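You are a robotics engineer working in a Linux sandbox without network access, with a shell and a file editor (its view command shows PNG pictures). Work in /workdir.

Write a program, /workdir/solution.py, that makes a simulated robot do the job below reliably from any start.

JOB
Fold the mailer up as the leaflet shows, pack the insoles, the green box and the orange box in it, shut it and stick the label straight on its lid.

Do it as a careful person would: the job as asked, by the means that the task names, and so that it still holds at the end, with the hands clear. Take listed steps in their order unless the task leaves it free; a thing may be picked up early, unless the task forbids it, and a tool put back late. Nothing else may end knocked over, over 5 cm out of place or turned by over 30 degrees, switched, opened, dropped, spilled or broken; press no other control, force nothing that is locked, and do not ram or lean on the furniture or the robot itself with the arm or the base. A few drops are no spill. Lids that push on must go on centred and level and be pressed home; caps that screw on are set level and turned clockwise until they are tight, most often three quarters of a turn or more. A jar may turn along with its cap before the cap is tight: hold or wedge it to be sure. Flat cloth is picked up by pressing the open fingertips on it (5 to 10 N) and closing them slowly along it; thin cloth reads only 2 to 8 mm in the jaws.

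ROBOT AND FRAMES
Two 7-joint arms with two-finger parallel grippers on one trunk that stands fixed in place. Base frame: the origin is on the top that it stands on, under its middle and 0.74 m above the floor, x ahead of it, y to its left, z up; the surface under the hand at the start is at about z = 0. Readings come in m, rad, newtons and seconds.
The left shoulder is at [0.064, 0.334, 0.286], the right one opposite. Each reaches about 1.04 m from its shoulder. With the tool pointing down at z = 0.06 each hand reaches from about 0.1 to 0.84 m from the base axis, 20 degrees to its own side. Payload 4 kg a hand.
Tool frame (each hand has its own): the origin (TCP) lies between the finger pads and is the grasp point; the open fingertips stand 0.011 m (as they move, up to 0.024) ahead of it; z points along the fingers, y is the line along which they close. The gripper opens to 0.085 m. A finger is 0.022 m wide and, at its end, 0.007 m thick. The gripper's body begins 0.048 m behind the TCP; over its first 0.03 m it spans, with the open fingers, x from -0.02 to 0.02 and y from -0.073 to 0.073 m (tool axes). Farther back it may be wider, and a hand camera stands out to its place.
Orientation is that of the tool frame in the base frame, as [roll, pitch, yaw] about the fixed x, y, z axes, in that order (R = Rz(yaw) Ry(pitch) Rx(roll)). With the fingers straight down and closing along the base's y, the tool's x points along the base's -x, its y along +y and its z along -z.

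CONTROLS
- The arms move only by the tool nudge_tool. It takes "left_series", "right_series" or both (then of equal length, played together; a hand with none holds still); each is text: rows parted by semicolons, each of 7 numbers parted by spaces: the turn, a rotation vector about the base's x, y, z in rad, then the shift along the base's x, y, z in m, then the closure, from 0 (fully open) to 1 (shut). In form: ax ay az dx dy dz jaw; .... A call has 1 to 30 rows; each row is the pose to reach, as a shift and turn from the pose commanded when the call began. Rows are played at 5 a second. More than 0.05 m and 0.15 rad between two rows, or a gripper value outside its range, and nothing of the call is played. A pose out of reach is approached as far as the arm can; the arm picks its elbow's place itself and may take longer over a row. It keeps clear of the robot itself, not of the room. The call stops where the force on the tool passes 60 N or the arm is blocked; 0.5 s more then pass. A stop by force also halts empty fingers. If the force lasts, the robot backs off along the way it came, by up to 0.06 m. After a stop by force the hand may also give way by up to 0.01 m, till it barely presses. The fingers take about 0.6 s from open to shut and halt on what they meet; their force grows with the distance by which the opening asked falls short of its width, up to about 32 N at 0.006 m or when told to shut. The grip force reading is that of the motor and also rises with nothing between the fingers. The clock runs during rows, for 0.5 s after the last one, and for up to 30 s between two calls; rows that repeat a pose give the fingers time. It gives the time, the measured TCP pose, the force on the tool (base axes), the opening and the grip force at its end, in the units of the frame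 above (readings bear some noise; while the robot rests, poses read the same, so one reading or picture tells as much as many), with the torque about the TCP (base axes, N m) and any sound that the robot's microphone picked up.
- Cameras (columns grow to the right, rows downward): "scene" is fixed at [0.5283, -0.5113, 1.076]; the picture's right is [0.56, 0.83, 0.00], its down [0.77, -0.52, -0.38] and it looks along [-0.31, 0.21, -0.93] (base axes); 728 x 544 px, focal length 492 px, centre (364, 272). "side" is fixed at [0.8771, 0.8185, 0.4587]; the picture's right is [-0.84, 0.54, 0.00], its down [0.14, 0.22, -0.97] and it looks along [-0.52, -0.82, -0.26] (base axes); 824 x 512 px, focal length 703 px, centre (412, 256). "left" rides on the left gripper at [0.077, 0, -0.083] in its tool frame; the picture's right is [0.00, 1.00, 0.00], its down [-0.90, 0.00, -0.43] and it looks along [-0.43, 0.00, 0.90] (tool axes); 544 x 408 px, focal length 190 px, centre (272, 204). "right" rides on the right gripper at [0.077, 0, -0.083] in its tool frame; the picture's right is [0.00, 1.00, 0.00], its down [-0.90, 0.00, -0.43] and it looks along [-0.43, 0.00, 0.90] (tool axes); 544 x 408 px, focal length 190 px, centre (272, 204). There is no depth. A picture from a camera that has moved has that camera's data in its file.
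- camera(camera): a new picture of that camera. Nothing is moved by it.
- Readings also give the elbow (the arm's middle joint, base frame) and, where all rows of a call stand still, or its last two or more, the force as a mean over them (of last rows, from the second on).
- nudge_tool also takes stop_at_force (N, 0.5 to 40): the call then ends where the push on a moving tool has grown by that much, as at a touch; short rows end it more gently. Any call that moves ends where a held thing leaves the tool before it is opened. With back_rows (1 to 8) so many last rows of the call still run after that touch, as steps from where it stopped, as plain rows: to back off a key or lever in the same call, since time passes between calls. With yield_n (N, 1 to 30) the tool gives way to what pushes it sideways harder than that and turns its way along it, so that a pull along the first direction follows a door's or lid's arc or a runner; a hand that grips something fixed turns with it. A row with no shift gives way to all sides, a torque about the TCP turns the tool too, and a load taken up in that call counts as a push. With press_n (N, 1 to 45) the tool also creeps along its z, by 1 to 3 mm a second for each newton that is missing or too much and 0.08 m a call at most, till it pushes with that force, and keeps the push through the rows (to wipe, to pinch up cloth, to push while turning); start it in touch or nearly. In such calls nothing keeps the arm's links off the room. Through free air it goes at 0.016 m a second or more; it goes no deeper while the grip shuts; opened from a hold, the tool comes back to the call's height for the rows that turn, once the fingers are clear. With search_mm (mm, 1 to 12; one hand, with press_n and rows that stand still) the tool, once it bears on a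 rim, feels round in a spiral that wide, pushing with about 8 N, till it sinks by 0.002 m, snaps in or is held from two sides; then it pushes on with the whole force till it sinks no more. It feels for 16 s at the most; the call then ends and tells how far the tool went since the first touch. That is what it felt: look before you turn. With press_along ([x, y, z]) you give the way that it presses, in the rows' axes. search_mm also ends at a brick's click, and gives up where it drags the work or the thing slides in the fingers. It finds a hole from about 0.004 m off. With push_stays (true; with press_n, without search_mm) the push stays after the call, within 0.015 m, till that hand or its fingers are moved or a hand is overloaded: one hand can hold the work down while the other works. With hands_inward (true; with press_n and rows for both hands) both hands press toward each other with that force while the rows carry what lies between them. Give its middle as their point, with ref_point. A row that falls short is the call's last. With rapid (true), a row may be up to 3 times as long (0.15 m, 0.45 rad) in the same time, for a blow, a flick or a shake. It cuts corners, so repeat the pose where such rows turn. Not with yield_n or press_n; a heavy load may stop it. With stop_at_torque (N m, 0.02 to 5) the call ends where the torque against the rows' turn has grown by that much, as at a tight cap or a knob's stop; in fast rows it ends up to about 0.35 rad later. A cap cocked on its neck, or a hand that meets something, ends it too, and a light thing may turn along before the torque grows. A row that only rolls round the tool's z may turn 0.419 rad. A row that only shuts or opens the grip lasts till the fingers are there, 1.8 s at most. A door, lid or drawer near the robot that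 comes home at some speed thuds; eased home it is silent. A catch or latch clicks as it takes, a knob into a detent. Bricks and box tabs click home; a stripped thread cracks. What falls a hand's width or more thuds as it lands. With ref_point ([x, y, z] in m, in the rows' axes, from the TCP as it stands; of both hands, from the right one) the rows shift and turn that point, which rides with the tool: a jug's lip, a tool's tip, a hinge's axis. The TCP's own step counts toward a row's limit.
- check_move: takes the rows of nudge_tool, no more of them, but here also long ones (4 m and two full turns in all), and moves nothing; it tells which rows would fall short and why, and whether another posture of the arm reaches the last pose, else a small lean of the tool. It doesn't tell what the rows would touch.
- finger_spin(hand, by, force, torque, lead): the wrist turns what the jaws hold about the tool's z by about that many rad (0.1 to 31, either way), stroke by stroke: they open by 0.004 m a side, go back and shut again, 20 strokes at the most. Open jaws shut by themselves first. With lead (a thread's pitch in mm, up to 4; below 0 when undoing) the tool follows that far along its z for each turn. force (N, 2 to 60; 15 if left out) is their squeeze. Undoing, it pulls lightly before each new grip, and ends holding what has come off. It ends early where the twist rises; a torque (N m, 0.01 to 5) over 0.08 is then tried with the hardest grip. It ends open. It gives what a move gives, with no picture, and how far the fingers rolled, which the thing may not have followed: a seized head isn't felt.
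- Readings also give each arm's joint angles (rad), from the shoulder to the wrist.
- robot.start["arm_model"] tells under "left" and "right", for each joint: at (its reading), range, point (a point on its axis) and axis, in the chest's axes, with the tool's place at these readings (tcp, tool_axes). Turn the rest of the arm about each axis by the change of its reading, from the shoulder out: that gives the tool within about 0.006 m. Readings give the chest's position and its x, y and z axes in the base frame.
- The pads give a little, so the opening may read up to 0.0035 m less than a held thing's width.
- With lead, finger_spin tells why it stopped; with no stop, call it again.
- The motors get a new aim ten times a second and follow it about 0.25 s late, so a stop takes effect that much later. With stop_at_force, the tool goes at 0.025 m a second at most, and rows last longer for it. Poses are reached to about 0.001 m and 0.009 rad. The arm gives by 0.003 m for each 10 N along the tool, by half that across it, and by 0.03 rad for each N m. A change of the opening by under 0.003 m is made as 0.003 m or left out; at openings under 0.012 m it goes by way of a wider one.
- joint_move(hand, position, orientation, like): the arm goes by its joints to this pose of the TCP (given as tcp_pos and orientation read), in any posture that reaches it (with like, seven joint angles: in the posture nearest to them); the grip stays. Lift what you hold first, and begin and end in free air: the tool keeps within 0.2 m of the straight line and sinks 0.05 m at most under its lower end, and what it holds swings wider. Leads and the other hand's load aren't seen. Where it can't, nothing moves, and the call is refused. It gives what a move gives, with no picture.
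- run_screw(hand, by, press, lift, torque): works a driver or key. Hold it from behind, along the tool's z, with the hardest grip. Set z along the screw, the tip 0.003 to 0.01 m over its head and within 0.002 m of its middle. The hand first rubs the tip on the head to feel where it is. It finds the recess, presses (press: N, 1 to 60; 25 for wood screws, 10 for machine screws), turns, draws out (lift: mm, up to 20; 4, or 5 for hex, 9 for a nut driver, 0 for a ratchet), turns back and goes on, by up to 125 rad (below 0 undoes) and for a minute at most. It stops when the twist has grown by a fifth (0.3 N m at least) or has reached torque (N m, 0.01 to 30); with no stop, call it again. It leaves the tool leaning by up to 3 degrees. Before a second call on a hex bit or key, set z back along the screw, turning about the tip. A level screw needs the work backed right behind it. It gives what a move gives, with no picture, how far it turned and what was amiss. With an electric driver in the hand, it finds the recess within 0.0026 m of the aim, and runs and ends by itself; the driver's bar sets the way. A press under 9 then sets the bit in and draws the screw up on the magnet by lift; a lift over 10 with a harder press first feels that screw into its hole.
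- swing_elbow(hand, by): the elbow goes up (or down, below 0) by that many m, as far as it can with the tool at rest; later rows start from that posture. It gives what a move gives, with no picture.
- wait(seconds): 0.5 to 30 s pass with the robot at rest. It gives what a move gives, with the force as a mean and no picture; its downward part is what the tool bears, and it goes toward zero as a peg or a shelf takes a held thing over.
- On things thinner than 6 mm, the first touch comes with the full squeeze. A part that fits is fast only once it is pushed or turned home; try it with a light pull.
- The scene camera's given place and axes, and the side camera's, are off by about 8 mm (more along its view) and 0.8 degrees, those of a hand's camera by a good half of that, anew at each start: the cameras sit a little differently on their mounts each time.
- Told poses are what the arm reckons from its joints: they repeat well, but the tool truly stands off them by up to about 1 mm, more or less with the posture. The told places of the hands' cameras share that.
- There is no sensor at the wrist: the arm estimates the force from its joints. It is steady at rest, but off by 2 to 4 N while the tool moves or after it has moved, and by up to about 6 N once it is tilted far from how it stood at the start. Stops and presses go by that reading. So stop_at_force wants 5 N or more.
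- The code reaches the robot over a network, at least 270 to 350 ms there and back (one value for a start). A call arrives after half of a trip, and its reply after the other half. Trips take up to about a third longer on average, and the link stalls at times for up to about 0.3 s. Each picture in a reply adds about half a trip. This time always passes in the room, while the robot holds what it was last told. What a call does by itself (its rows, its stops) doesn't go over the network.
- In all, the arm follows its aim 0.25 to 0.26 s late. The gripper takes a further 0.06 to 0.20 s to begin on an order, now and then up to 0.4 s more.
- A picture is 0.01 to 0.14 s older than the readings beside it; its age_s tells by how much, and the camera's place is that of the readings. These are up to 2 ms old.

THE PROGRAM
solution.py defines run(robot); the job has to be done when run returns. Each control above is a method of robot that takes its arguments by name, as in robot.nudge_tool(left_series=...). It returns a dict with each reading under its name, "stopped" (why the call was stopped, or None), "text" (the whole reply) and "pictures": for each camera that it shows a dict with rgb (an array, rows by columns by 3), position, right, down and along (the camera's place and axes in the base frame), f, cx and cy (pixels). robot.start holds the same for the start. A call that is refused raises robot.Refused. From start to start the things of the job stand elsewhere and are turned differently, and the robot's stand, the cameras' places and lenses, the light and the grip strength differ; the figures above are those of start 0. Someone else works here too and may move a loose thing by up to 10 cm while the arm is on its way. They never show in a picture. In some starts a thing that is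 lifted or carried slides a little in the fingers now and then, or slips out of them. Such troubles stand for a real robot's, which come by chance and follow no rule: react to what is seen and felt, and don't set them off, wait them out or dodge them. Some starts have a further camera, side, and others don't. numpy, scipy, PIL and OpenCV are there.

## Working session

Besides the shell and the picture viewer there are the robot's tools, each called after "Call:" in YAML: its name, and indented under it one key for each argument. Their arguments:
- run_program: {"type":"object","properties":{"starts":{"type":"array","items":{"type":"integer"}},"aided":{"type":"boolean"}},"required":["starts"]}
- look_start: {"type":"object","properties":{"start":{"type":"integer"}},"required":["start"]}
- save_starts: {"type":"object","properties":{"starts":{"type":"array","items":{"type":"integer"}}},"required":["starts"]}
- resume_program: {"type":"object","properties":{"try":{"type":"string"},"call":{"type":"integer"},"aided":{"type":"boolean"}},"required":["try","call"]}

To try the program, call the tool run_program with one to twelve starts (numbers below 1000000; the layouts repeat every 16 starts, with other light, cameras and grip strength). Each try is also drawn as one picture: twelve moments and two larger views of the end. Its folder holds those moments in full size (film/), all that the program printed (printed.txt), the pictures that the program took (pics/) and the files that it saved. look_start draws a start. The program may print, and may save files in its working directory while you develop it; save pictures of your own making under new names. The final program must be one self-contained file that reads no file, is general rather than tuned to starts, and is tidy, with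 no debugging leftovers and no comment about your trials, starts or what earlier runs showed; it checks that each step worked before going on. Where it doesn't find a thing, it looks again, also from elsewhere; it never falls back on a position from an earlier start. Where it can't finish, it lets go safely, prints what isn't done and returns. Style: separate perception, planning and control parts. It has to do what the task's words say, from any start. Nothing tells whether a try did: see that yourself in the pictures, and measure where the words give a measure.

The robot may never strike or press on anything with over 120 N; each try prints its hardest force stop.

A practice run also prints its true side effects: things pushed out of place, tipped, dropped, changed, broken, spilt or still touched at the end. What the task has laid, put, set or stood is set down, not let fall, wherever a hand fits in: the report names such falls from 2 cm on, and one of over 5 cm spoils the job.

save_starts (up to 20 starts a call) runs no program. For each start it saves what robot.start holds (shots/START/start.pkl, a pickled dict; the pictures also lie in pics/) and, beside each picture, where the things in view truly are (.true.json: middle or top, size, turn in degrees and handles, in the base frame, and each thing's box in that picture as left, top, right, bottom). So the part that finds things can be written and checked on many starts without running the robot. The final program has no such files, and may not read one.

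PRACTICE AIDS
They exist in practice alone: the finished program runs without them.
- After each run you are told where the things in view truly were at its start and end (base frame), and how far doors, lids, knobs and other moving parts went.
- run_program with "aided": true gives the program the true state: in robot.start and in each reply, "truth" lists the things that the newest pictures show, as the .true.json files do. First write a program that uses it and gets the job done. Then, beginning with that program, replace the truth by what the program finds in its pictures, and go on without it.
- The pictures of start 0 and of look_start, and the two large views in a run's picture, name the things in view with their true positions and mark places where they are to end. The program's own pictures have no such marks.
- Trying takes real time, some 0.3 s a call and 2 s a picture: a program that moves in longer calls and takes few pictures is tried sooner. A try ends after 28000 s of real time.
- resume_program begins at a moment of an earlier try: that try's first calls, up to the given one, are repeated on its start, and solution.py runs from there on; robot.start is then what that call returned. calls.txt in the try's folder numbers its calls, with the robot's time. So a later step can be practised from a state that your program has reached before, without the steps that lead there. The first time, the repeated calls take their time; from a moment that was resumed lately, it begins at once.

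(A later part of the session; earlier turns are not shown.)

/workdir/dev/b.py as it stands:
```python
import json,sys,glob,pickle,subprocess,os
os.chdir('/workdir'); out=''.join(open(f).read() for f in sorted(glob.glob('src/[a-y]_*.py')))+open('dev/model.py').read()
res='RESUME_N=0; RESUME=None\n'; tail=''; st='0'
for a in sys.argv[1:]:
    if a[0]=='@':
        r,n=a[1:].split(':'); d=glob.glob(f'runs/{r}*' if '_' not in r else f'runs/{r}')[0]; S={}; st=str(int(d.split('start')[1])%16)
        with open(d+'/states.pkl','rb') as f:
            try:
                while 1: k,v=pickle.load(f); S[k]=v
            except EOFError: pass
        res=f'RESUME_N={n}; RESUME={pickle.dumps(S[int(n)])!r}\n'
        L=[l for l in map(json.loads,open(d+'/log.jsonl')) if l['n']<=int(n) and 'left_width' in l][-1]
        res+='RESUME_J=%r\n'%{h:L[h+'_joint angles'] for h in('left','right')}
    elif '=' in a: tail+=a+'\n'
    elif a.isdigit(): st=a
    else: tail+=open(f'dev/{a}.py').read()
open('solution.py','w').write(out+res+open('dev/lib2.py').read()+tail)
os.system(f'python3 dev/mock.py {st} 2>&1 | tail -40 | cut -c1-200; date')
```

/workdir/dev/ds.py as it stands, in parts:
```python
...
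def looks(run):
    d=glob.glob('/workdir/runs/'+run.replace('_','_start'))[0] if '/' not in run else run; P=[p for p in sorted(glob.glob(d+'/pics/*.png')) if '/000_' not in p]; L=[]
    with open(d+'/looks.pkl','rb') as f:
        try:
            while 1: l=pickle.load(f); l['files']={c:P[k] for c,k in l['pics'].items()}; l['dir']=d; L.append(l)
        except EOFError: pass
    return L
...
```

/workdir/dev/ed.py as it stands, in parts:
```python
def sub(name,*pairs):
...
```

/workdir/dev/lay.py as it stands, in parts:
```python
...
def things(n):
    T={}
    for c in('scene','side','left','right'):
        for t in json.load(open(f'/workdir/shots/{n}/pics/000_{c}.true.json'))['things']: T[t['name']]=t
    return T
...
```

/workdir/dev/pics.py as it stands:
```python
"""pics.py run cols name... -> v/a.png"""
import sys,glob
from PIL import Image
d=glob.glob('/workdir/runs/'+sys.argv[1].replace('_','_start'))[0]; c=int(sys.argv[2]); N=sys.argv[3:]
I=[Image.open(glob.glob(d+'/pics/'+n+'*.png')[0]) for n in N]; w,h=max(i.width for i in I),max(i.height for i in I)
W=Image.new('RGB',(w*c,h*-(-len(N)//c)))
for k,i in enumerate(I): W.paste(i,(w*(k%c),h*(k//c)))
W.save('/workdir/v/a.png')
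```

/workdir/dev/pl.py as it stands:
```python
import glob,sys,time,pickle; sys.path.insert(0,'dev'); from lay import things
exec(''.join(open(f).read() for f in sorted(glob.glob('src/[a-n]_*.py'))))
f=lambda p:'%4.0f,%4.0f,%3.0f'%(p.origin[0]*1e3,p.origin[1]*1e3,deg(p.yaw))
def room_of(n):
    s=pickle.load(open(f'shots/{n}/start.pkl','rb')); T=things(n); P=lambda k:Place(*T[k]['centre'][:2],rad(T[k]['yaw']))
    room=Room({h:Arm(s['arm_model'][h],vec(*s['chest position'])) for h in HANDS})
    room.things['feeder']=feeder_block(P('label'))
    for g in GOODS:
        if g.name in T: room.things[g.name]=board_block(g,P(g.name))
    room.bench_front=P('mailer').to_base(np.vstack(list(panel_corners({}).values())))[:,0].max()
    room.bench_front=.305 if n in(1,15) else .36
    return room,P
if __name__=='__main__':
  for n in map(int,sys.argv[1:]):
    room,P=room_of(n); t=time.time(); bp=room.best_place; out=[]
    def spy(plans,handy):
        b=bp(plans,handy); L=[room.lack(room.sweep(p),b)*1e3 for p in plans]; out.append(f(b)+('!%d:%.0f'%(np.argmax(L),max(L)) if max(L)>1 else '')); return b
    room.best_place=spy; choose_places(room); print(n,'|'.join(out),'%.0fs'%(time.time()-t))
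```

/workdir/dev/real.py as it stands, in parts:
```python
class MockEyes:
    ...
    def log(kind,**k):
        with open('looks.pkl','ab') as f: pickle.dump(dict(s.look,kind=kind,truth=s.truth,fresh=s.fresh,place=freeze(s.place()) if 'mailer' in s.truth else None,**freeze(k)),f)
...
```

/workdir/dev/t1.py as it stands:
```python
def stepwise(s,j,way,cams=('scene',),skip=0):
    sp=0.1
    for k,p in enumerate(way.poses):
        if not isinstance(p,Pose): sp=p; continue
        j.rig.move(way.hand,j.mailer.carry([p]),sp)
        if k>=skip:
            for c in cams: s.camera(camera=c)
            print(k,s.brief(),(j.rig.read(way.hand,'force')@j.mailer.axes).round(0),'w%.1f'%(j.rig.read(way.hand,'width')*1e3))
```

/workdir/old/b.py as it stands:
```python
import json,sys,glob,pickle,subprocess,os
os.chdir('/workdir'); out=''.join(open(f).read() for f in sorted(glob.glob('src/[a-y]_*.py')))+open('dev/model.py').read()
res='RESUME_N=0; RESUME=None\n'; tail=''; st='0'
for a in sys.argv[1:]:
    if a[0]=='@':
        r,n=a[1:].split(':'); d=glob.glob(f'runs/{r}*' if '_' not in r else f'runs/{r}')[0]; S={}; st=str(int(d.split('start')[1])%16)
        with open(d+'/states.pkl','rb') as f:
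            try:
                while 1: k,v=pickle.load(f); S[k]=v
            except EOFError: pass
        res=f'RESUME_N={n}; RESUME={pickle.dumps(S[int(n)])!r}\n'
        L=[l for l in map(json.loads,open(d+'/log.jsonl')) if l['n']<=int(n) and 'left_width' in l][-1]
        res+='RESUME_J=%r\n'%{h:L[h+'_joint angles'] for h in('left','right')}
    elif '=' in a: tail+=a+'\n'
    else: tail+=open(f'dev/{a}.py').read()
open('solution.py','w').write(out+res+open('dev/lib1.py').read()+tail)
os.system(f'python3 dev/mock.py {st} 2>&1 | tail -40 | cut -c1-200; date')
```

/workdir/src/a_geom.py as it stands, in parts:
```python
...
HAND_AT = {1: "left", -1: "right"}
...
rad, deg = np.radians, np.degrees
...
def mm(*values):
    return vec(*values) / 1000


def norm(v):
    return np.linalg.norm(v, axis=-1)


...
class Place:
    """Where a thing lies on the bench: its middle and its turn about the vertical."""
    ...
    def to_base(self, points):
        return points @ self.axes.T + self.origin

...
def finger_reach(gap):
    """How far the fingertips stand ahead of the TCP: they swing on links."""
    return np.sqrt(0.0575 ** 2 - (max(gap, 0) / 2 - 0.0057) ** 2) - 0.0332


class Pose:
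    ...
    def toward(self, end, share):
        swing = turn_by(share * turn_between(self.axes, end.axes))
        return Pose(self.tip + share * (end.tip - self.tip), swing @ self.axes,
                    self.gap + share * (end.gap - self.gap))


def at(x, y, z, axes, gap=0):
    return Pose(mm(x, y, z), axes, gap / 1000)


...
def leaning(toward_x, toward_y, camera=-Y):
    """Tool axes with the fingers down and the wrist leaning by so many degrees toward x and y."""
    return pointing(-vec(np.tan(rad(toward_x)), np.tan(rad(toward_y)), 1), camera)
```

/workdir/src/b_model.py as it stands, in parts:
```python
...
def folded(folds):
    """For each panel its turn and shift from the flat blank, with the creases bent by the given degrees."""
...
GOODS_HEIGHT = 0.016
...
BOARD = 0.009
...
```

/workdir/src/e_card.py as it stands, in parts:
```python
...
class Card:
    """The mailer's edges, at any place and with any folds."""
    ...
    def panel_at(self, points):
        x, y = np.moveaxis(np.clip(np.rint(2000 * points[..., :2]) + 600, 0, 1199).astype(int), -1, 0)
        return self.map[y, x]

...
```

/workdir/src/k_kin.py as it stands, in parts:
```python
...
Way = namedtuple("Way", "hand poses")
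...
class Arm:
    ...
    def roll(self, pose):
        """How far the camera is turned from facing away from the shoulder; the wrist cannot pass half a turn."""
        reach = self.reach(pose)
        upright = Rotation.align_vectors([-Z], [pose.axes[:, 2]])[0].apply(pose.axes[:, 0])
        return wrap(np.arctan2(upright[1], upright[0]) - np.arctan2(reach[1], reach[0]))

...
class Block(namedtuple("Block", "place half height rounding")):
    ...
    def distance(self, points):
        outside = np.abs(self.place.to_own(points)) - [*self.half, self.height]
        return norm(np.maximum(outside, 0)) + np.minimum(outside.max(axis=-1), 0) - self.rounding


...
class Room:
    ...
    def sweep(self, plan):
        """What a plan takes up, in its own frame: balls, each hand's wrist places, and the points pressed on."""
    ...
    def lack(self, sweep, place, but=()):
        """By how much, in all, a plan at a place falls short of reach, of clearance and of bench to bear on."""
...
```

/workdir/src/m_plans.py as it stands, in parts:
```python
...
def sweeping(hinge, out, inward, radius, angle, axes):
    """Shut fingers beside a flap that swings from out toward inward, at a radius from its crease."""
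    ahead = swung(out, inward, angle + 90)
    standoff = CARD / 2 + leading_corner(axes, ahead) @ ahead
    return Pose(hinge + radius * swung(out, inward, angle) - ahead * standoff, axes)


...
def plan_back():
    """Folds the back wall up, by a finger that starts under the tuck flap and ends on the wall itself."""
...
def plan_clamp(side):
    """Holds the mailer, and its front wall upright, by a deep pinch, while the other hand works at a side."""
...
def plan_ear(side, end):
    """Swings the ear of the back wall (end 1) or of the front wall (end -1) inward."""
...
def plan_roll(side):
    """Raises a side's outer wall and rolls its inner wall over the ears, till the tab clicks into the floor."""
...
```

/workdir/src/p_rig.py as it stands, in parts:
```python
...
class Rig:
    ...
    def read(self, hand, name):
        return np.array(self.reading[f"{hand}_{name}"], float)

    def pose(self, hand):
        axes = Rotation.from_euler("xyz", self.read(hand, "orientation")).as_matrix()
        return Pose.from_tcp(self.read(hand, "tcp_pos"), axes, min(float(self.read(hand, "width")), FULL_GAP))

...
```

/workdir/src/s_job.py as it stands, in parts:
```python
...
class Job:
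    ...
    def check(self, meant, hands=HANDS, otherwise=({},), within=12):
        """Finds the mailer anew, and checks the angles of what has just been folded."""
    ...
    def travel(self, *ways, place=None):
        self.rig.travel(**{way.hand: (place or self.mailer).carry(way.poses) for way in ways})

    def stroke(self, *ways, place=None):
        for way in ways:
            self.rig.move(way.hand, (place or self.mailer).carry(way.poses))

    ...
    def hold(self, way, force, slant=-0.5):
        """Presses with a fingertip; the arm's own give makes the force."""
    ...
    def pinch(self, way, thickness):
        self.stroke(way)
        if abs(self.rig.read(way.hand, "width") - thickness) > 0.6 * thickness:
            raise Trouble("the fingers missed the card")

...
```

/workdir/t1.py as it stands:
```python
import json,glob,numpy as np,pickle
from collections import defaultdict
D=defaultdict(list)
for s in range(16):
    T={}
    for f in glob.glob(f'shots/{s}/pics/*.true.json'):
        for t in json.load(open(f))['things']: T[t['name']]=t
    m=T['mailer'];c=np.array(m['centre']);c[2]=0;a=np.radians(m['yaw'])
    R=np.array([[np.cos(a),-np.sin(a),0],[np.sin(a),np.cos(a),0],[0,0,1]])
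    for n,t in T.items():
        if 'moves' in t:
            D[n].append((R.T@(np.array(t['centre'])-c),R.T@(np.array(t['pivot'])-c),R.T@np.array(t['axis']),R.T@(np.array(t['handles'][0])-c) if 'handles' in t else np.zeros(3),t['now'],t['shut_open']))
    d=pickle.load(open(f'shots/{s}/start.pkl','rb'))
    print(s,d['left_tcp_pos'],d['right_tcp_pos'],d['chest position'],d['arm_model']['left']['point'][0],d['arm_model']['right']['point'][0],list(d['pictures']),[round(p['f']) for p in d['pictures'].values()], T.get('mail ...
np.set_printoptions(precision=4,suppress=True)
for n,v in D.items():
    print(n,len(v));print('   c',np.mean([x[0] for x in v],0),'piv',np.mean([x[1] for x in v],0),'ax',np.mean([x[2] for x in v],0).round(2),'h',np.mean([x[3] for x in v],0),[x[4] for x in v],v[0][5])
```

View /workdir/v/a.png

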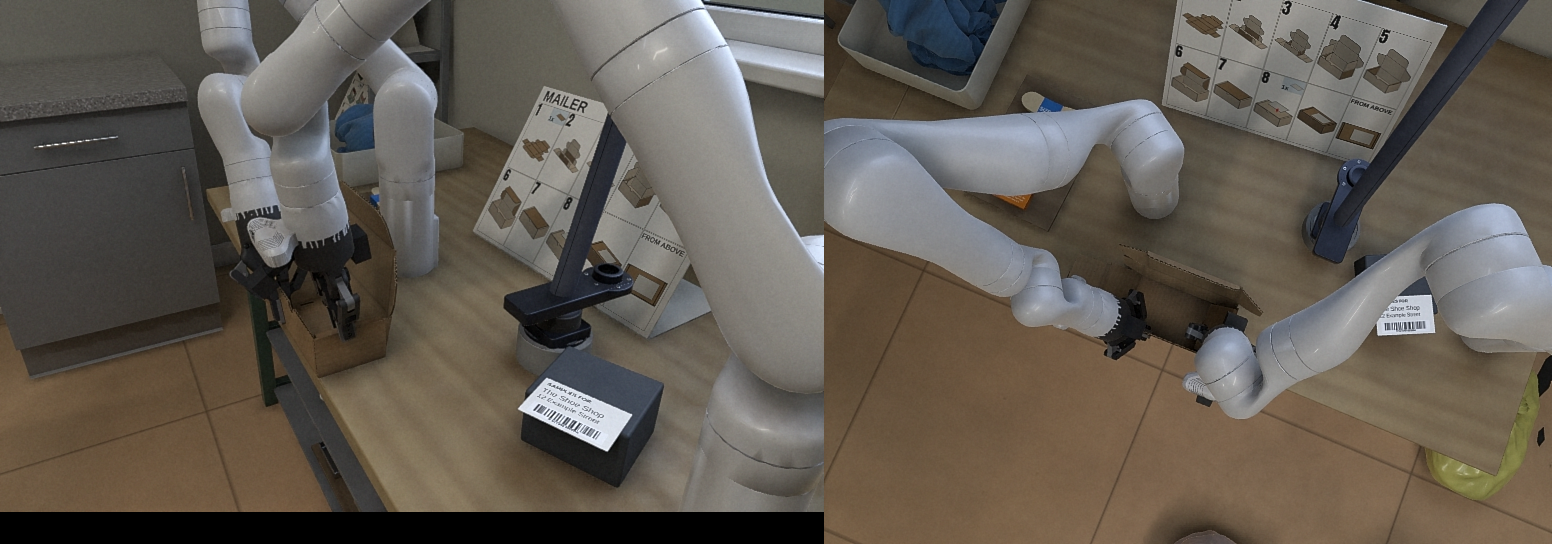

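```bash
cd /workdir; cat > dev/bl.py <<'E'
import json,sys,glob,numpy as np
for d in sorted(sum([glob.glob(f'/workdir/runs/{r}*') for r in sys.argv[1:]],[])):
    T={}; out=[]; on=False
    for l in map(json.loads,open(d+'/log.jsonl')):
        tr=l.get('truth') or []; tr=tr.get('things',[]) if isinstance(tr,dict) else tr
        for t in tr: T[t['name']]=t
        if l['call']=='camera' or 'mailer' not in T: continue
        g=lambda n:T.get('mailer '+n,{}).get('now',0); tag=l['tag']; m=T['mailer']
        if tag.startswith('fold_back:') and not on: on=True; out.append('(%.0f,%.0f,%.0f)'%(*np.array(m['centre'][:2])*1e3,m['yaw']))
        if on and (tag.startswith('crease') and len(out)<5 or tag.endswith(('right_back','goes_behind'))): out.append('|%s t%d B%.0f L%.0f K%.0f'%(tag[-4:],m['tilt'],g('back wall'),g('lid'),g('tuck flap')))
        if tag.endswith('right_back'): break
    print(d.split('start')[1],*out)
E
python3 dev/bl.py 062 064 070
```

```text
81 (282,-161,90) |bend t8 B-0 L10 K33 |bend t0 B141 L1 K23 |ease t0 B149 L1 K23 |elax t0 B87 L2 K23 |hind t1 B77 L1 K23 |back t1 B87 L1 K23
82 (281,-160,90) |bend t0 B-0 L10 K32 |bend t0 B141 L1 K24 |ease t0 B149 L0 K24 |elax t0 B87 L2 K24 |hind t0 B77 L1 K24 |back t0 B87 L1 K24
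87 (282,-159,90) |bend t0 B-0 L10 K32 |bend t0 B141 L1 K24 |ease t0 B150 L-0 K24 |elax t0 B88 L2 K23 |hind t0 B77 L1 K23 |back t0 B87 L1 K23
90 (281,-160,90) |bend t0 B-0 L10 K32 |bend t0 B142 L1 K24 |ease t0 B150 L-1 K24 |elax t0 B88 L2 K24 |hind t0 B75 L1 K24 |back t0 B88 L1 K24
92 (281,-160,90) |bend t0 B0 L10 K31 |bend t0 B141 L1 K23 |ease t0 B149 L-0 K23 |elax t0 B87 L2 K23 |hind t0 B77 L1 K23 |back t0 B87 L1 K23
95 (281,-160,90) |bend t1 B-0 L10 K32 |bend t0 B141 L1 K25 |ease t0 B149 L0 K25 |elax t0 B87 L2 K24 |hind t2 B77 L1 K24 |back t3 B88 L1 K24
100001 (281,-160,90) |bend t8 B0 L14 K33 |bend t0 B141 L4 K23 |ease t0 B149 L2 K23 |elax t0 B87 L4 K23 |hind t0 B76 L4 K23 |back t0 B86 L4 K23
200003 (282,-159,90) |bend t0 B0 L10 K31 |bend t0 B142 L1 K23 |ease t0 B151 L-1 K23 |elax t0 B88 L2 K23 |hind t0 B78 L0 K23 |back t0 B86 L0 K23
300004 (283,-159,90) |bend t0 B-0 L10 K31 |bend t0 B141 L1 K23 |ease t0 B150 L-1 K23 |elax t0 B88 L2 K23 |hind t0 B79 L1 K23 |back t0 B88 L1 K23
400005 (282,-160,90) |bend t0 B-0 L10 K32 |bend t0 B141 L1 K23 |ease t0 B150 L-0 K23 |elax t0 B87 L2 K23 |hind t0 B75 L1 K23 |back t0 B87 L1 K23
500006 (282,-159,90) |bend t0 B0 L10 K32 |bend t0 B141 L1 K24 |ease t0 B150 L-0 K24 |elax t0 B88 L-0 K23 |hind t0 B78 L1 K23 |back t0 B88 L1 K23
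600009 (281,-159,85) |bend t0 B-0 L10 K31 |bend t0 B141 L1 K23 |ease t0 B150 L-0 K23 |elax t0 B88 L2 K23 |hind t0 B75 L0 K23 |back t0 B86 L0 K23
700011 (281,-159,90) |bend t0 B0 L10 K32 |bend t0 B141 L1 K24 |ease t0 B150 L-0 K24 |elax t0 B88 L2 K24 |hind t0 B78 L1 K24 |back t0 B88 L1 K24
800013 (282,-159,90) |bend t0 B0 L10 K30 |bend t0 B141 L1 K23 |ease t0 B150 L-0 K23 |elax t0 B87 L2 K22 |hind t0 B78 L1 K22 |back t0 B88 L1 K22
900014 (281,-159,90) |bend t0 B-0 L10 K31 |bend t0 B141 L1 K23 |ease t0 B149 L0 K23 |elax t0 B87 L2 K23 |hind t0 B78 L1 K23 |back t0 B87 L1 K23
610015 (282,-159,90) |bend t9 B-0 L16 K32 |bend t0 B141 L6 K23 |ease t0 B148 L3 K23 |elax t1 B87 L6 K23 |hind t0 B79 L6 K23 |back t0 B84 L6 K23
620015 (282,-158,90) |bend t10 B-0 L12 K32 |bend t0 B141 L3 K24 |ease t0 B149 L1 K24 |elax t1 B87 L3 K24 |hind t0 B79 L3 K24 |back t0 B87 L3 K24
630001 (280,-160,90) |bend t6 B-0 L14 K32 |bend t0 B141 L4 K24 |ease t0 B148 L2 K24 |elax t0 B87 L5 K24 |hind t0 B79 L5 K24 |back t0 B87 L5 K24
```

```bash
cd /workdir && cat > dev/cl.py <<'E'
"""clearance of ways from panels"""
import glob,sys,re
exec(''.join(open(f).read() for f in sorted(glob.glob('/workdir/src/[a-n]_*.py'))))
from scipy.spatial import cKDTree
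def hcloud(pose):
    h=pose.gap/2; tip=finger_reach(pose.gap); P=[]
    S=np.array([(0,.011,h+.008),(.007,.011,h+.0127),(.02,.011,h+.018),(.038,.0195,h+.026),(.05,.0195,h+.0315),(.07,.0195,max(.048,h+.03)),(.088,.0195,.062+h*.2),(.105,.0195,.05)])
    for d in np.arange(0,.105,.004):
        x,y=np.interp(d,S[:,0],S[:,1]),np.interp(d,S[:,0],S[:,2]); P+=[(a*x,b*y,tip-d) for a in(-1,-.5,0,.5,1) for b in(-1,1)]+[(a*x,b*h,tip-d) for a in(-1,1) for b in(-1,1)]
    for z in np.arange(-.05,-.33,-.008): P+=[((.0375 if z>-.12 else .044)*np.cos(a),(.0375 if z>-.12 else .044)*np.sin(a),z) for a in np.arange(36)*np.pi/18]
    P+=[(x,y,z) for x in(-.054,-.045,.06,.08,.10) for y in np.linspace(-.02,.02,9) for z in np.linspace(-.085,-.125,9)]+[(x,y,z) for x in(.06,.09) for y in(-.045,-.02,0,.02,.045) for z in(-.15,-.17)]
    P=np.array(P); return P@pose.axes.T+pose.tcp,P
card=Card()
def pcloud(folds,name):
    g=np.stack(np.meshgrid(np.arange(-230,230,2),np.arange(-112,262,2),[1.5]),-1).reshape(-1,3)/1000; g=g[card.panel_at(g)==card.names.index(name)]
    a,s=folded(folds)[name]; return cKDTree(g@a.T+s)
def clear(poses,folds,names,every=False):
    poses=[p for p in poses if isinstance(p,Pose)]; T={n:pcloud(folds,n) for n in names}; out=[]
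    for n in names:
        best=[]
        for k,(a,b) in enumerate(zip(poses,poses[1:] or poses)):
            bb=(9,)
            for u in np.linspace(0,1,7):
                C,P=hcloud(a.toward(b,u)); d=T[n].query(C)[0]; bb=min(bb,(d.min()-.0015,k+u,tuple((P[d.argmin()]*1e3).round().astype(int).tolist())))
            best.append(bb)
        out.append('%s: %.0f @%.1f %s'%(n,min(best)[0]*1e3,*min(best)[1:])+(' ['+' '.join('%.0f'%(b[0]*1e3) for b in best)+']' if every else ''))
    return '; '.join(out)
E
cat > /tmp/c1.py <<'E'
exec(open('/workdir/dev/cl.py').read())
r=plan_roll(1); N=['lid','tuck',('wing',1)]
for B,L in((87,1),(87,5)):
    F={'back':B,'lid':L,'tuck':24}; print(F)
    print(' exit',clear(r.right_back.poses[-3:]+r.looks.poses+r.comes.poses,F,N,1))
    print(' raise',clear(r.raise_wall.poses,F,N))
    print(' curl',clear(r.curl.poses[6:],F,N,1))
    print(' rock',clear(r.pinch.poses+r.rock_in.poses+r.release.poses,F,N))
e=plan_ear(1,1)
for B,L in((85,1),(85,5),(95,1),(95,5),(105,1)):
    F={'back':B,'lid':L,'tuck':24}; print(F,clear(e.comes.poses+e.bend.poses,F,N[1:],1))
E
python3 /tmp/c1.py; python3 dev/lg.py 064_200003 right_back,roll.looks,roll.comes B lj | head -5;  python3 dev/lg.py 064_600009 right_back,roll.looks,roll.comes B lj | head -6
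```

```text
{'back': 87, 'lid': 1, 'tuck': 24}
 exit lid: 56 @2.0 (-19, 68, -25) [68 56 56 159]; tuck: 52 @2.0 (-20, 74, -41) [63 52 52 172]; ('wing', 1): 22 @0.0 (11, 15, 12) [22 40 50 116]
 raise lid: 43 @15.0 (-20, 27, -16); tuck: 39 @15.0 (-20, 62, -64); ('wing', 1): 31 @15.0 (-38, 0, -50)
 curl lid: 22 @8.0 (-54, 20, -85) [43 42 41 30 25 23 22 22]; tuck: 11 @5.2 (-54, 20, -120) [43 40 40 18 11 11 11 12]; ('wing', 1): 23 @8.0 (-54, -20, -85) [31 30 30 31 29 26 25 23]
 rock lid: 21 @13.0 (-54, 20, -85); tuck: 3 @15.7 (-54, 20, -85); ('wing', 1): 21 @13.0 (-54, -20, -85)
{'back': 87, 'lid': 5, 'tuck': 24}
 exit lid: 50 @2.0 (-19, 68, -25) [68 50 50 159]; tuck: 45 @2.0 (-20, 74, -41) [62 45 45 170]; ('wing', 1): 21 @0.2 (11, 15, 12) [21 37 47 115]
 raise lid: 39 @15.0 (-20, 27, -16); tuck: 30 @15.0 (-20, 62, -64); ('wing', 1): 26 @15.0 (-38, 0, -50)
 curl lid: 16 @7.5 (-54, -20, -85) [39 38 36 26 19 17 16 16]; tuck: 1 @5.7 (-54, 20, -125) [36 32 31 13 2 1 2 3]; ('wing', 1): 17 @8.0 (-54, -20, -85) [26 25 25 26 24 21 20 17]
 rock lid: 15 @15.2 (-54, 0, -85); tuck: -1 @15.5 (-54, 5, -90); ('wing', 1): 16 @13.0 (-54, -20, -85)
{'back': 85, 'lid': 1, 'tuck': 24} tuck: 47 @9.0 (-54, 20, -85) [73 72 75 67 64 65 66 52 47]; ('wing', 1): 9 @2.0 (20, 43, -40) [21 9 9 19 19 28 29 21 16]
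{'back': 85, 'lid': 5, 'tuck': 24} tuck: 44 @9.0 (-54, 20, -90) [72 71 74 63 59 59 60 50 44]; ('wing', 1): 8 @2.0 (20, 43, -40) [21 8 8 18 18 25 24 17 12]
{'back': 95, 'lid': 1, 'tuck': 24} tuck: 35 @9.0 (-20, 51, -80) [72 71 73 56 46 45 44 38 35]; ('wing', 1): -1 @8.2 (-54, 20, -85) [21 14 8 5 5 8 7 0 -1]
{'back': 95, 'lid': 5, 'tuck': 24} tuck: 30 @9.0 (-20, 51, -80) [72 72 73 55 43 40 39 33 30]; ('wing', 1): -1 @9.0 (-45, 20, -85) [21 17 9 3 3 5 2 -1 -1]
{'back': 105, 'lid': 1, 'tuck': 24} tuck: 22 @8.3 (-20, 51, -80) [72 79 72 52 36 30 27 22 22]; ('wing', 1): -1 @8.0 (-29, 24, -58) [21 30 8 -1 -1 -1 -1 -1 -1]
## 064_start200003
75 roll.looks B=84 lj=0.55,0.53,-0.09,2.06,-0.77,0.60,0.14
86 roll.right_back lj=0.60,0.50,0.03,1.95,-0.59,0.91,-0.02
87 roll.looks lj=0.56,0.53,-0.07,2.06,-0.78,0.62,0.17
89 roll.comes lj=-0.01,0.79,-0.31,2.29,-1.25,0.43,1.13
## 064_start600009
75 roll.looks B=82 lj=0.42,0.63,-0.19,1.86,-0.54,0.74,0.10
86 roll.right_back B=86 lj=0.58,0.60,0.07,1.73,-0.52,1.07,0.06
87 roll.looks lj=0.54,0.62,-0.01,1.86,-0.67,0.81,0.21
89 roll.comes B=83 lj=0.13,0.81,-0.13,2.01,-0.87,0.69,0.82
95 roll.looks B=88 lj=0.53,0.62,-0.02,1.86,-0.66,0.80,0.20
```

```bash
cd /workdir && cat > /tmp/c2.py <<'E'
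import sys; sys.path.insert(0,'/workdir/dev'); import os; os.chdir('/workdir')
from pl import *
room,P=room_of(1)
plans=[plan_clamp(1), plan_ear(1, 1), plan_ear(1, -1), plan_roll(1)]; S=[room.sweep(p) for p in plans]
for x,y,a in((254,-224,90),(254,-190,90),(254,-160,90),(260,-160,80),(262,-160,75),(265,-150,70),(262,-175,80),(262,-188,90)):
    pl=Place(x/1e3,y/1e3,rad(a)); print(x,y,a,[round(room.lack(s,pl)*1e3) for s in S],[round(min(norm(pl.to_base(p)-arm.shoulder).min(initial=9) for arm,p in s[1].items())*1e3) for s in S],[round(pl.to_base(s[2])[:,0].max()*1e3) for s in S], {k:round((b.distance(pl.to_base(S[3][0][:,:3]))-S[3][0][:,3]).min()*1e3) for k,b in list(room.things.items())+list(enumerate(room.robot)) if k in('feeder','orange box',1)})
E
python3 /tmp/c2.py
```

```text
254 -224 90 [0, 0, 0, 14] [257, 280, 276, 276] [299, 269, 269, 269] {'feeder': 103, 'orange box': -1, 1: 93}
254 -190 90 [8, 0, 3, 14] [248, 258, 253, 262] [299, 269, 269, 269] {'feeder': 88, 'orange box': -1, 1: 94}
254 -160 90 [12, 15, 20, 3] [244, 241, 236, 253] [299, 269, 269, 269] {'feeder': 74, 'orange box': 23, 1: 99}
260 -160 80 [38, 0, 0, 0] [218, 304, 297, 334] [297, 275, 275, 285] {'feeder': 114, 'orange box': 24, 1: 83}
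262 -160 75 [52, 0, 0, 0] [204, 336, 329, 373] [294, 276, 276, 295] {'feeder': 124, 'orange box': 22, 1: 67}
265 -150 70 [67, 0, 0, 6] [189, 366, 359, 396] [292, 279, 279, 305] {'feeder': 133, 'orange box': 35, 1: 49}
262 -175 80 [34, 0, 0, 1] [222, 312, 306, 339] [299, 277, 277, 287] {'feeder': 125, 'orange box': 11, 1: 84}
262 -188 90 [8, 0, 0, 13] [256, 263, 258, 269] [307, 277, 277, 277] {'feeder': 93, 'orange box': -1, 1: 102}
```

```bash
cd /workdir && cp -r src src_bak3 && cat dev/ed.py dev/lay.py && PYTHONPATH=dev python3 - <<'E'
from ed import sub
sub('m','''    lean, low, farthest = (-24, 14, 166) if end > 0 else (0, 20, 168)
    way = [at(side * 130, end * y, 30, leaning(side * 47, lean)) for y in (90, 26)]
    for angle in (50, 75, 100, 120, farthest - 12, farthest):
        hinge = mm(side * 90, end * 49, np.interp(angle, [25, 90], [30, low]))
        axes = leaning(side * np.interp(angle, [25, 75], [45, 31]), lean)
        way.append(sweeping(hinge, side * X, -end * Y, 0.031, angle, axes))
    return SimpleNamespace(
        comes=Way(hand, [at(side * 162, y, 80 if end > 0 else 55, leaning(side * 32, lean)) for y in (0, end * 90)]),
''','''    leans, low, farthest = ((-34, -30), 15, 166) if end > 0 else ((-14, 0), 20, 168)
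    way = [at(side * 130, end * y, 30, leaning(side * 49, leans[0])) for y in (90, 26)]
    for angle in (50, 75, 100, 120, farthest - 12, farthest):
        hinge = mm(side * 90, end * 49, np.interp(angle, [25, 90], [30, low]))
        axes = leaning(side * np.interp(angle, [40, 100], [49, 31]), np.interp(angle, [40, 100], leans))
        way.append(sweeping(hinge, side * X, -end * Y, 0.031, angle, axes))
    return SimpleNamespace(
        comes=Way(hand, [at(side * 162, y, 80 if end > 0 else 55, leaning(side * 34, leans[0])) for y in (0, end * 90)]),
''','''        axes = leaning(side * lean, -10)
        outward''','''        axes = leaning(side * lean, -15)
        outward''','at(side * 89.5, -3, 122, leaning(0, -10), 40)','at(side * 89.5, -12, 122, leaning(0, -15), 40)',
'shapes=[{"front": 85, "back": angle} for angle in (0, 30, 60)], bearing=[press.tip], swivel','shapes=[{"front": 85, "back": angle} for angle in (0, 30, 60)], bearing=[press.tip - 0.03 * Y], swivel',
'at(-182, -10, 3, leaning(-22, -15))','at(-182, 5, 3, leaning(-22, -18))')
sub('k','goods.width / 2 + 0.03), BOARD, 0)','goods.width / 2 + 0.03), BOARD + GOODS_HEIGHT, 0)')
E
cat > /tmp/c1.py <<'E'
exec(open('/workdir/dev/cl.py').read())
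r=plan_roll(1); N=['lid','tuck',('wing',1)]
for B,L in((87,1),(87,5)):
    F={'back':B,'lid':L,'tuck':24}; print(F)
    print(' curl',clear(r.curl.poses[6:],F,N))
    print(' rock',clear(r.pinch.poses+r.rock_in.poses+r.release.poses,F,N))
print(clear(r.comes.poses+r.raise_wall.poses+r.curl.poses+r.pinch.poses+r.rock_in.poses+r.release.poses,{'front':90},['front']))
e=plan_ear(1,1)
for B,L in((85,1),(95,1),(95,5),(105,1)):
    F={'back':B,'lid':L,'tuck':24}; print(F,clear(e.comes.poses+e.bend.poses,F,N[2:],1))
F={'front':90,('front ear',1):-12,('inner',1):23,'back':87}
print(clear(e.comes.poses+e.bend.poses+e.relax.poses,F,['floor','front',('front ear',1),('inner',1)],1))
e=plan_ear(1,-1)
print(clear(e.comes.poses+e.bend.poses+e.relax.poses,{**F,('back ear',1):92},['floor','front',('back ear',1),('inner',1),('wing',1)],1))
p=plan_back()
for B in(90,120,149): print(clear(p.hold.poses,{'back':B,'front':85,('back ear',-1):-15,('front ear',-1):-11},[('wing',-1),('back ear',-1),('front ear',-1)]))
E
python3 /tmp/c1.py; python3 dev/pl.py 1 15 0 9
```

```text
def sub(name,*pairs):
    import glob
    p=name if '/' in name else glob.glob(f'/workdir/src/{name}_*.py')[0]; s=open(p).read()
    for a,b in zip(pairs[::2],pairs[1::2]):
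        if '...<' in a:
            a0,a1=a.split('...<'); i=s.index(a0); j=s.index(a1,i+len(a0)) if a1 else len(s); s=s[:i]+b+s[j:]
        else:
            assert a in s,('missing',a); s=s.replace(a,b)
    open(p,'w').write(s)
import json,numpy as np,cv2
def things(n):
    T={}
    for c in('scene','side','left','right'):
        for t in json.load(open(f'/workdir/shots/{n}/pics/000_{c}.true.json'))['things']: T[t['name']]=t
    return T
if __name__=='__main__':
  W=np.full((4*300,4*400,3),255,np.uint8)
  half=[(90,-109),(109,-106),(134,-91),(134,-52),(154,-50),(219,-43),(219,43),(154,50),(134,52),(134,91),(109,106),(82,112),(118,131),(133,151),(133,180),(82,197),(77,259)]
  out=np.array(half+[(-x,y) for x,y in half[::-1]])/1000
  for n in range(16):
    T=things(n); f=lambda k:(f"{T[k]['centre'][0]:.3f},{T[k]['centre'][1]:.3f},{T[k]['yaw']:.0f}" if k in T else '-')
    print(n,'M',f('mailer'),'feeder',f('label feeder'),'label',f('label'),'board',f('goods board'),[k for k in T if not any(w in k for w in('mailer','label','box','insoles','board'))])
    px=lambda P:np.int32(np.c_[n%4*400+230+P[:,1]*250,n//4*300+110+P[:,0]*250])
    for k,t in T.items():
        if 'size' in t and 'centre' in t:
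            a=np.radians(t['yaw']); R=np.array([[np.cos(a),-np.sin(a)],[np.sin(a),np.cos(a)]])
            P=(out if k=='mailer' else np.array([[1,1],[1,-1],[-1,-1],[-1,1]])*np.array(t['size'][:2])/2)@R.T+t['centre'][:2]
            cv2.polylines(W,[px(P)],True,(0,0,200) if k=='mailer' else (0,0,0))
    for c in((.06,.33),(.06,-.33),(0,0)): cv2.circle(W,tuple(px(np.array([c]))[0]),12,(200,0,0))
    cv2.putText(W,str(n),(n%4*400+5,n//4*300+20),0,0.6,(0,0,0))
  cv2.imwrite('v/a.png',W)
{'back': 87, 'lid': 1, 'tuck': 24}
 curl lid: 32 @8.0 (-54, 20, -85); tuck: 23 @4.8 (-54, 20, -105); ('wing', 1): 33 @8.0 (-54, -20, -85)
 rock lid: 31 @13.0 (-54, 20, -85); tuck: 19 @15.7 (-54, 20, -85); ('wing', 1): 31 @13.0 (-54, -20, -85)
{'back': 87, 'lid': 5, 'tuck': 24}
 curl lid: 26 @8.0 (-54, -20, -85); tuck: 13 @5.2 (-54, 20, -115); ('wing', 1): 27 @8.0 (-54, -20, -85)
 rock lid: 25 @13.0 (-54, -20, -85); tuck: 9 @15.7 (-54, 20, -85); ('wing', 1): 25 @13.0 (-54, -20, -85)
front: 11 @45.0 (20, 51, -38)
{'back': 85, 'lid': 1, 'tuck': 24} ('wing', 1): 10 @2.0 (10, 43, -40) [20 10 10 26 26 33 35 29 24]
{'back': 95, 'lid': 1, 'tuck': 24} ('wing', 1): 5 @9.0 (-54, 20, -85) [20 9 9 13 13 19 18 11 5]
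{'back': 95, 'lid': 5, 'tuck': 24} ('wing', 1): 1 @9.0 (-54, 20, -85) [20 10 8 11 11 15 13 6 1]
{'back': 105, 'lid': 1, 'tuck': 24} ('wing', 1): -1 @8.5 (-45, 5, -95) [20 22 7 5 -1 5 2 -1 -1]
floor: 4 @7.3 (11, -8, 24) [98 52 42 31 19 6 4 4 4 4 4 4 6 35]; front: 4 @7.3 (35, 13, -50) [74 73 59 57 35 14 7 4 5 5 4 7 14 41]; ('front ear', 1): 2 @7.0 (38, 0, -50) [61 48 44 39 20 5 2 2 5 5 2 2 5 32]; ('inner', 1): 4 @4.0 (20, -62, -64) [60 5 4 4 4 13 29 33 39 39 33 29 18 18]
floor: 13 @8.5 (6, -8, 24) [82 57 44 33 23 16 13 13 13 13 13 13 16 39]; front: -1 @9.0 (20, 0, -16) [63 47 34 23 18 12 12 5 -1 -1 5 12 12 36]; ('back ear', 1): 10 @7.0 (-11, 0, 20) [67 92 42 37 20 10 10 10 12 12 10 10 10 31]; ('inner', 1): 13 @3.0 (10, -50, -48) [39 40 13 13 15 26 43 47 54 54 47 43 27 27]; ('wing', 1): 16 @7.0 (-54, 10, -85) [52 130 70 70 42 17 16 16 23 23 16 16 17 49]
('wing', -1): 55 @0.0 (-20, -56, -56); ('back ear', -1): 61 @0.0 (-11, -8, 24); ('front ear', -1): 47 @0.0 (20, -36, -32)
('wing', -1): 24 @0.0 (-10, -62, -64); ('back ear', -1): 47 @0.0 (-19, -25, -12); ('front ear', -1): 47 @0.0 (20, -36, -32)
('wing', -1): 34 @0.0 (20, -40, -36); ('back ear', -1): 40 @0.0 (-13, -20, 0); ('front ear', -1): 47 @0.0 (20, -36, -32)
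1  280,-160, 88| 251,-168, 94| 258,-168, 92!0:6| 244,-118,103| 255,-120,103| 255,-160, 92| 255,-150,112| 255,-180, 88| 238,-152,108 6s
15  280,-160, 88| 251,-168, 94!1:1| 254,-192, 93!0:2| 244,-118,103| 255,-120,103| 255,-160, 92| 255,-150,112| 255,-180, 88| 238,-152,108 6s
0  280,-160, 90| 280,-160, 89| 284,-166, 88| 255,-120,103| 255,-120,103| 255,-160, 92| 255,-150,112| 255,-180, 89| 250,-150,108 6s
9  280,-160, 85| 282,-160, 85| 305,-163, 78| 255,-120,103| 255,-120,103| 255,-160, 92| 255,-150,112| 255,-180, 67| 250,-150,108 6s
```

```bash
cd /workdir && PYTHONPATH=dev python3 - <<'E'
from ed import sub
sub('m','((-34, -30), 15, 166)','((-34, -25), 14, 166)','leaning(side * 49, leans[0])','leaning(side * 48, leans[0])',
'np.interp(angle, [40, 100], [49, 31]), np.interp(angle, [40, 100], leans))','np.interp(angle, [30, 90], [48, 31]), np.interp(angle, [50, 110], leans))',
'at(-182, 5, 3, leaning(-22, -18))','at(-182, 15, 3, leaning(-22, -20))','press.tip - 0.03 * Y','press.tip - 0.035 * Y')
E
python3 /tmp/c1.py | tail -9; python3 dev/pl.py 1 15; for n in 1 15 0 9; do python3 dev/b.py real $n TO=3 | head -12; done
```

```text
{'back': 85, 'lid': 1, 'tuck': 24} ('wing', 1): 9 @2.0 (10, 43, -40) [20 9 9 25 25 32 31 23 17]
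{'back': 95, 'lid': 1, 'tuck': 24} ('wing', 1): -1 @9.0 (-54, 0, -90) [20 7 7 14 14 13 9 2 -1]
{'back': 95, 'lid': 5, 'tuck': 24} ('wing', 1): -1 @8.0 (-54, 10, -90) [20 9 6 11 11 9 4 -1 -1]
{'back': 105, 'lid': 1, 'tuck': 24} ('wing', 1): -1 @7.5 (-37, 7, -66) [20 21 6 1 -1 3 0 -1 -1]
floor: 3 @7.2 (11, -8, 24) [98 52 41 30 18 6 3 3 3 3 3 3 6 35]; front: 9 @7.8 (37, 7, -50) [74 72 58 53 33 17 12 9 10 10 9 12 17 40]; ('front ear', 1): 7 @7.0 (38, 0, -50) [61 46 44 36 20 9 7 7 11 11 7 7 9 32]; ('inner', 1): 5 @2.7 (20, -56, -56) [60 6 5 6 8 18 30 34 40 40 34 30 23 23]
floor: 13 @8.5 (6, -8, 24) [82 57 44 33 23 15 13 13 13 13 13 13 15 38]; front: -1 @9.0 (20, 0, -16) [63 47 34 23 15 10 11 5 -1 -1 5 11 11 35]; ('back ear', 1): 10 @7.0 (-11, 0, 20) [67 92 42 37 20 10 10 10 12 12 10 10 10 31]; ('inner', 1): 14 @3.0 (10, -50, -48) [39 40 14 14 21 32 43 47 54 54 47 43 31 31]; ('wing', 1): 16 @7.0 (-54, 10, -85) [52 129 70 70 42 21 16 16 23 23 16 16 21 49]
('wing', -1): 49 @0.0 (-20, -56, -56); ('back ear', -1): 54 @0.0 (-11, -11, 20); ('front ear', -1): 52 @0.0 (20, -40, -36)
('wing', -1): 22 @0.0 (0, -62, -64); ('back ear', -1): 43 @0.0 (-17, -23, -8); ('front ear', -1): 52 @0.0 (20, -40, -36)
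('wing', -1): 36 @0.0 (20, -43, -40); ('back ear', -1): 39 @0.0 (-6, -20, 0); ('front ear', -1): 52 @0.0 (20, -40, -36)
1  280,-160, 90| 251,-168, 94| 258,-132, 92!0:6| 244,-118,103| 255,-120,103| 255,-160, 92| 255,-150,112| 255,-180, 88| 238,-152,108 6s
15  280,-160, 90| 251,-168, 94!1:1| 254,-188, 93!0:2| 244,-118,103| 255,-120,103| 255,-160, 92| 255,-150,112| 255,-180, 88| 238,-152,108 6s
CLOSE lift_edge:lift 0.006 0.006
CLOSE lift_edge:leave 0.012 0.006
0:22 1:54 2:108 3:155 [155] t307 M(157,-172,106) 
mock ok, t 307
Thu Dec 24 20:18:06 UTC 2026
CLOSE lift_edge:lift 0.008 0.011
0:22 1:55 2:110 3:159 [159] t319 M(152,-175,79) 
mock ok, t 319
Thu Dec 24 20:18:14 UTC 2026
CLOSE lift_edge:lift 0.008 0.011
0:22 1:55 2:98 3:144 [144] t291 M(221,-220,96) 
mock ok, t 291
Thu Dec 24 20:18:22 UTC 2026
CLOSE lift_edge:lift 0.008 0.011
0:22 1:55 2:99 3:145 [145] t293 M(208,-274,117) 
mock ok, t 293
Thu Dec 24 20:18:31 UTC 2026
```

```bash
cd /workdir && PYTHONPATH=dev python3 - <<'E'
from ed import sub
sub('s','''        if side > 0:
            self.travel(roll.goes_behind)
            self.stroke(roll.right_back)
        self.travel(roll.looks)
        self.check({("back ear", side): 92, ("front ear", side): 92}, [HAND_AT[side]])
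''','''        self.travel(roll.looks)
        self.check({("back ear", side): 92, ("front ear", side): 92}, [HAND_AT[side]])
        if side > 0:
            self.travel(roll.goes_behind)
            self.stroke(roll.right_back)
''')
E
python3 dev/b.py real 15 TO=3 TRIES=1
```

```text
CLOSE lift_edge:lift 0.008 0.011
0:22 1:55 2:109 3:156 [156] t308 M(152,-175,79) 
mock ok, t 308
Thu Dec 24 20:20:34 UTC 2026
```

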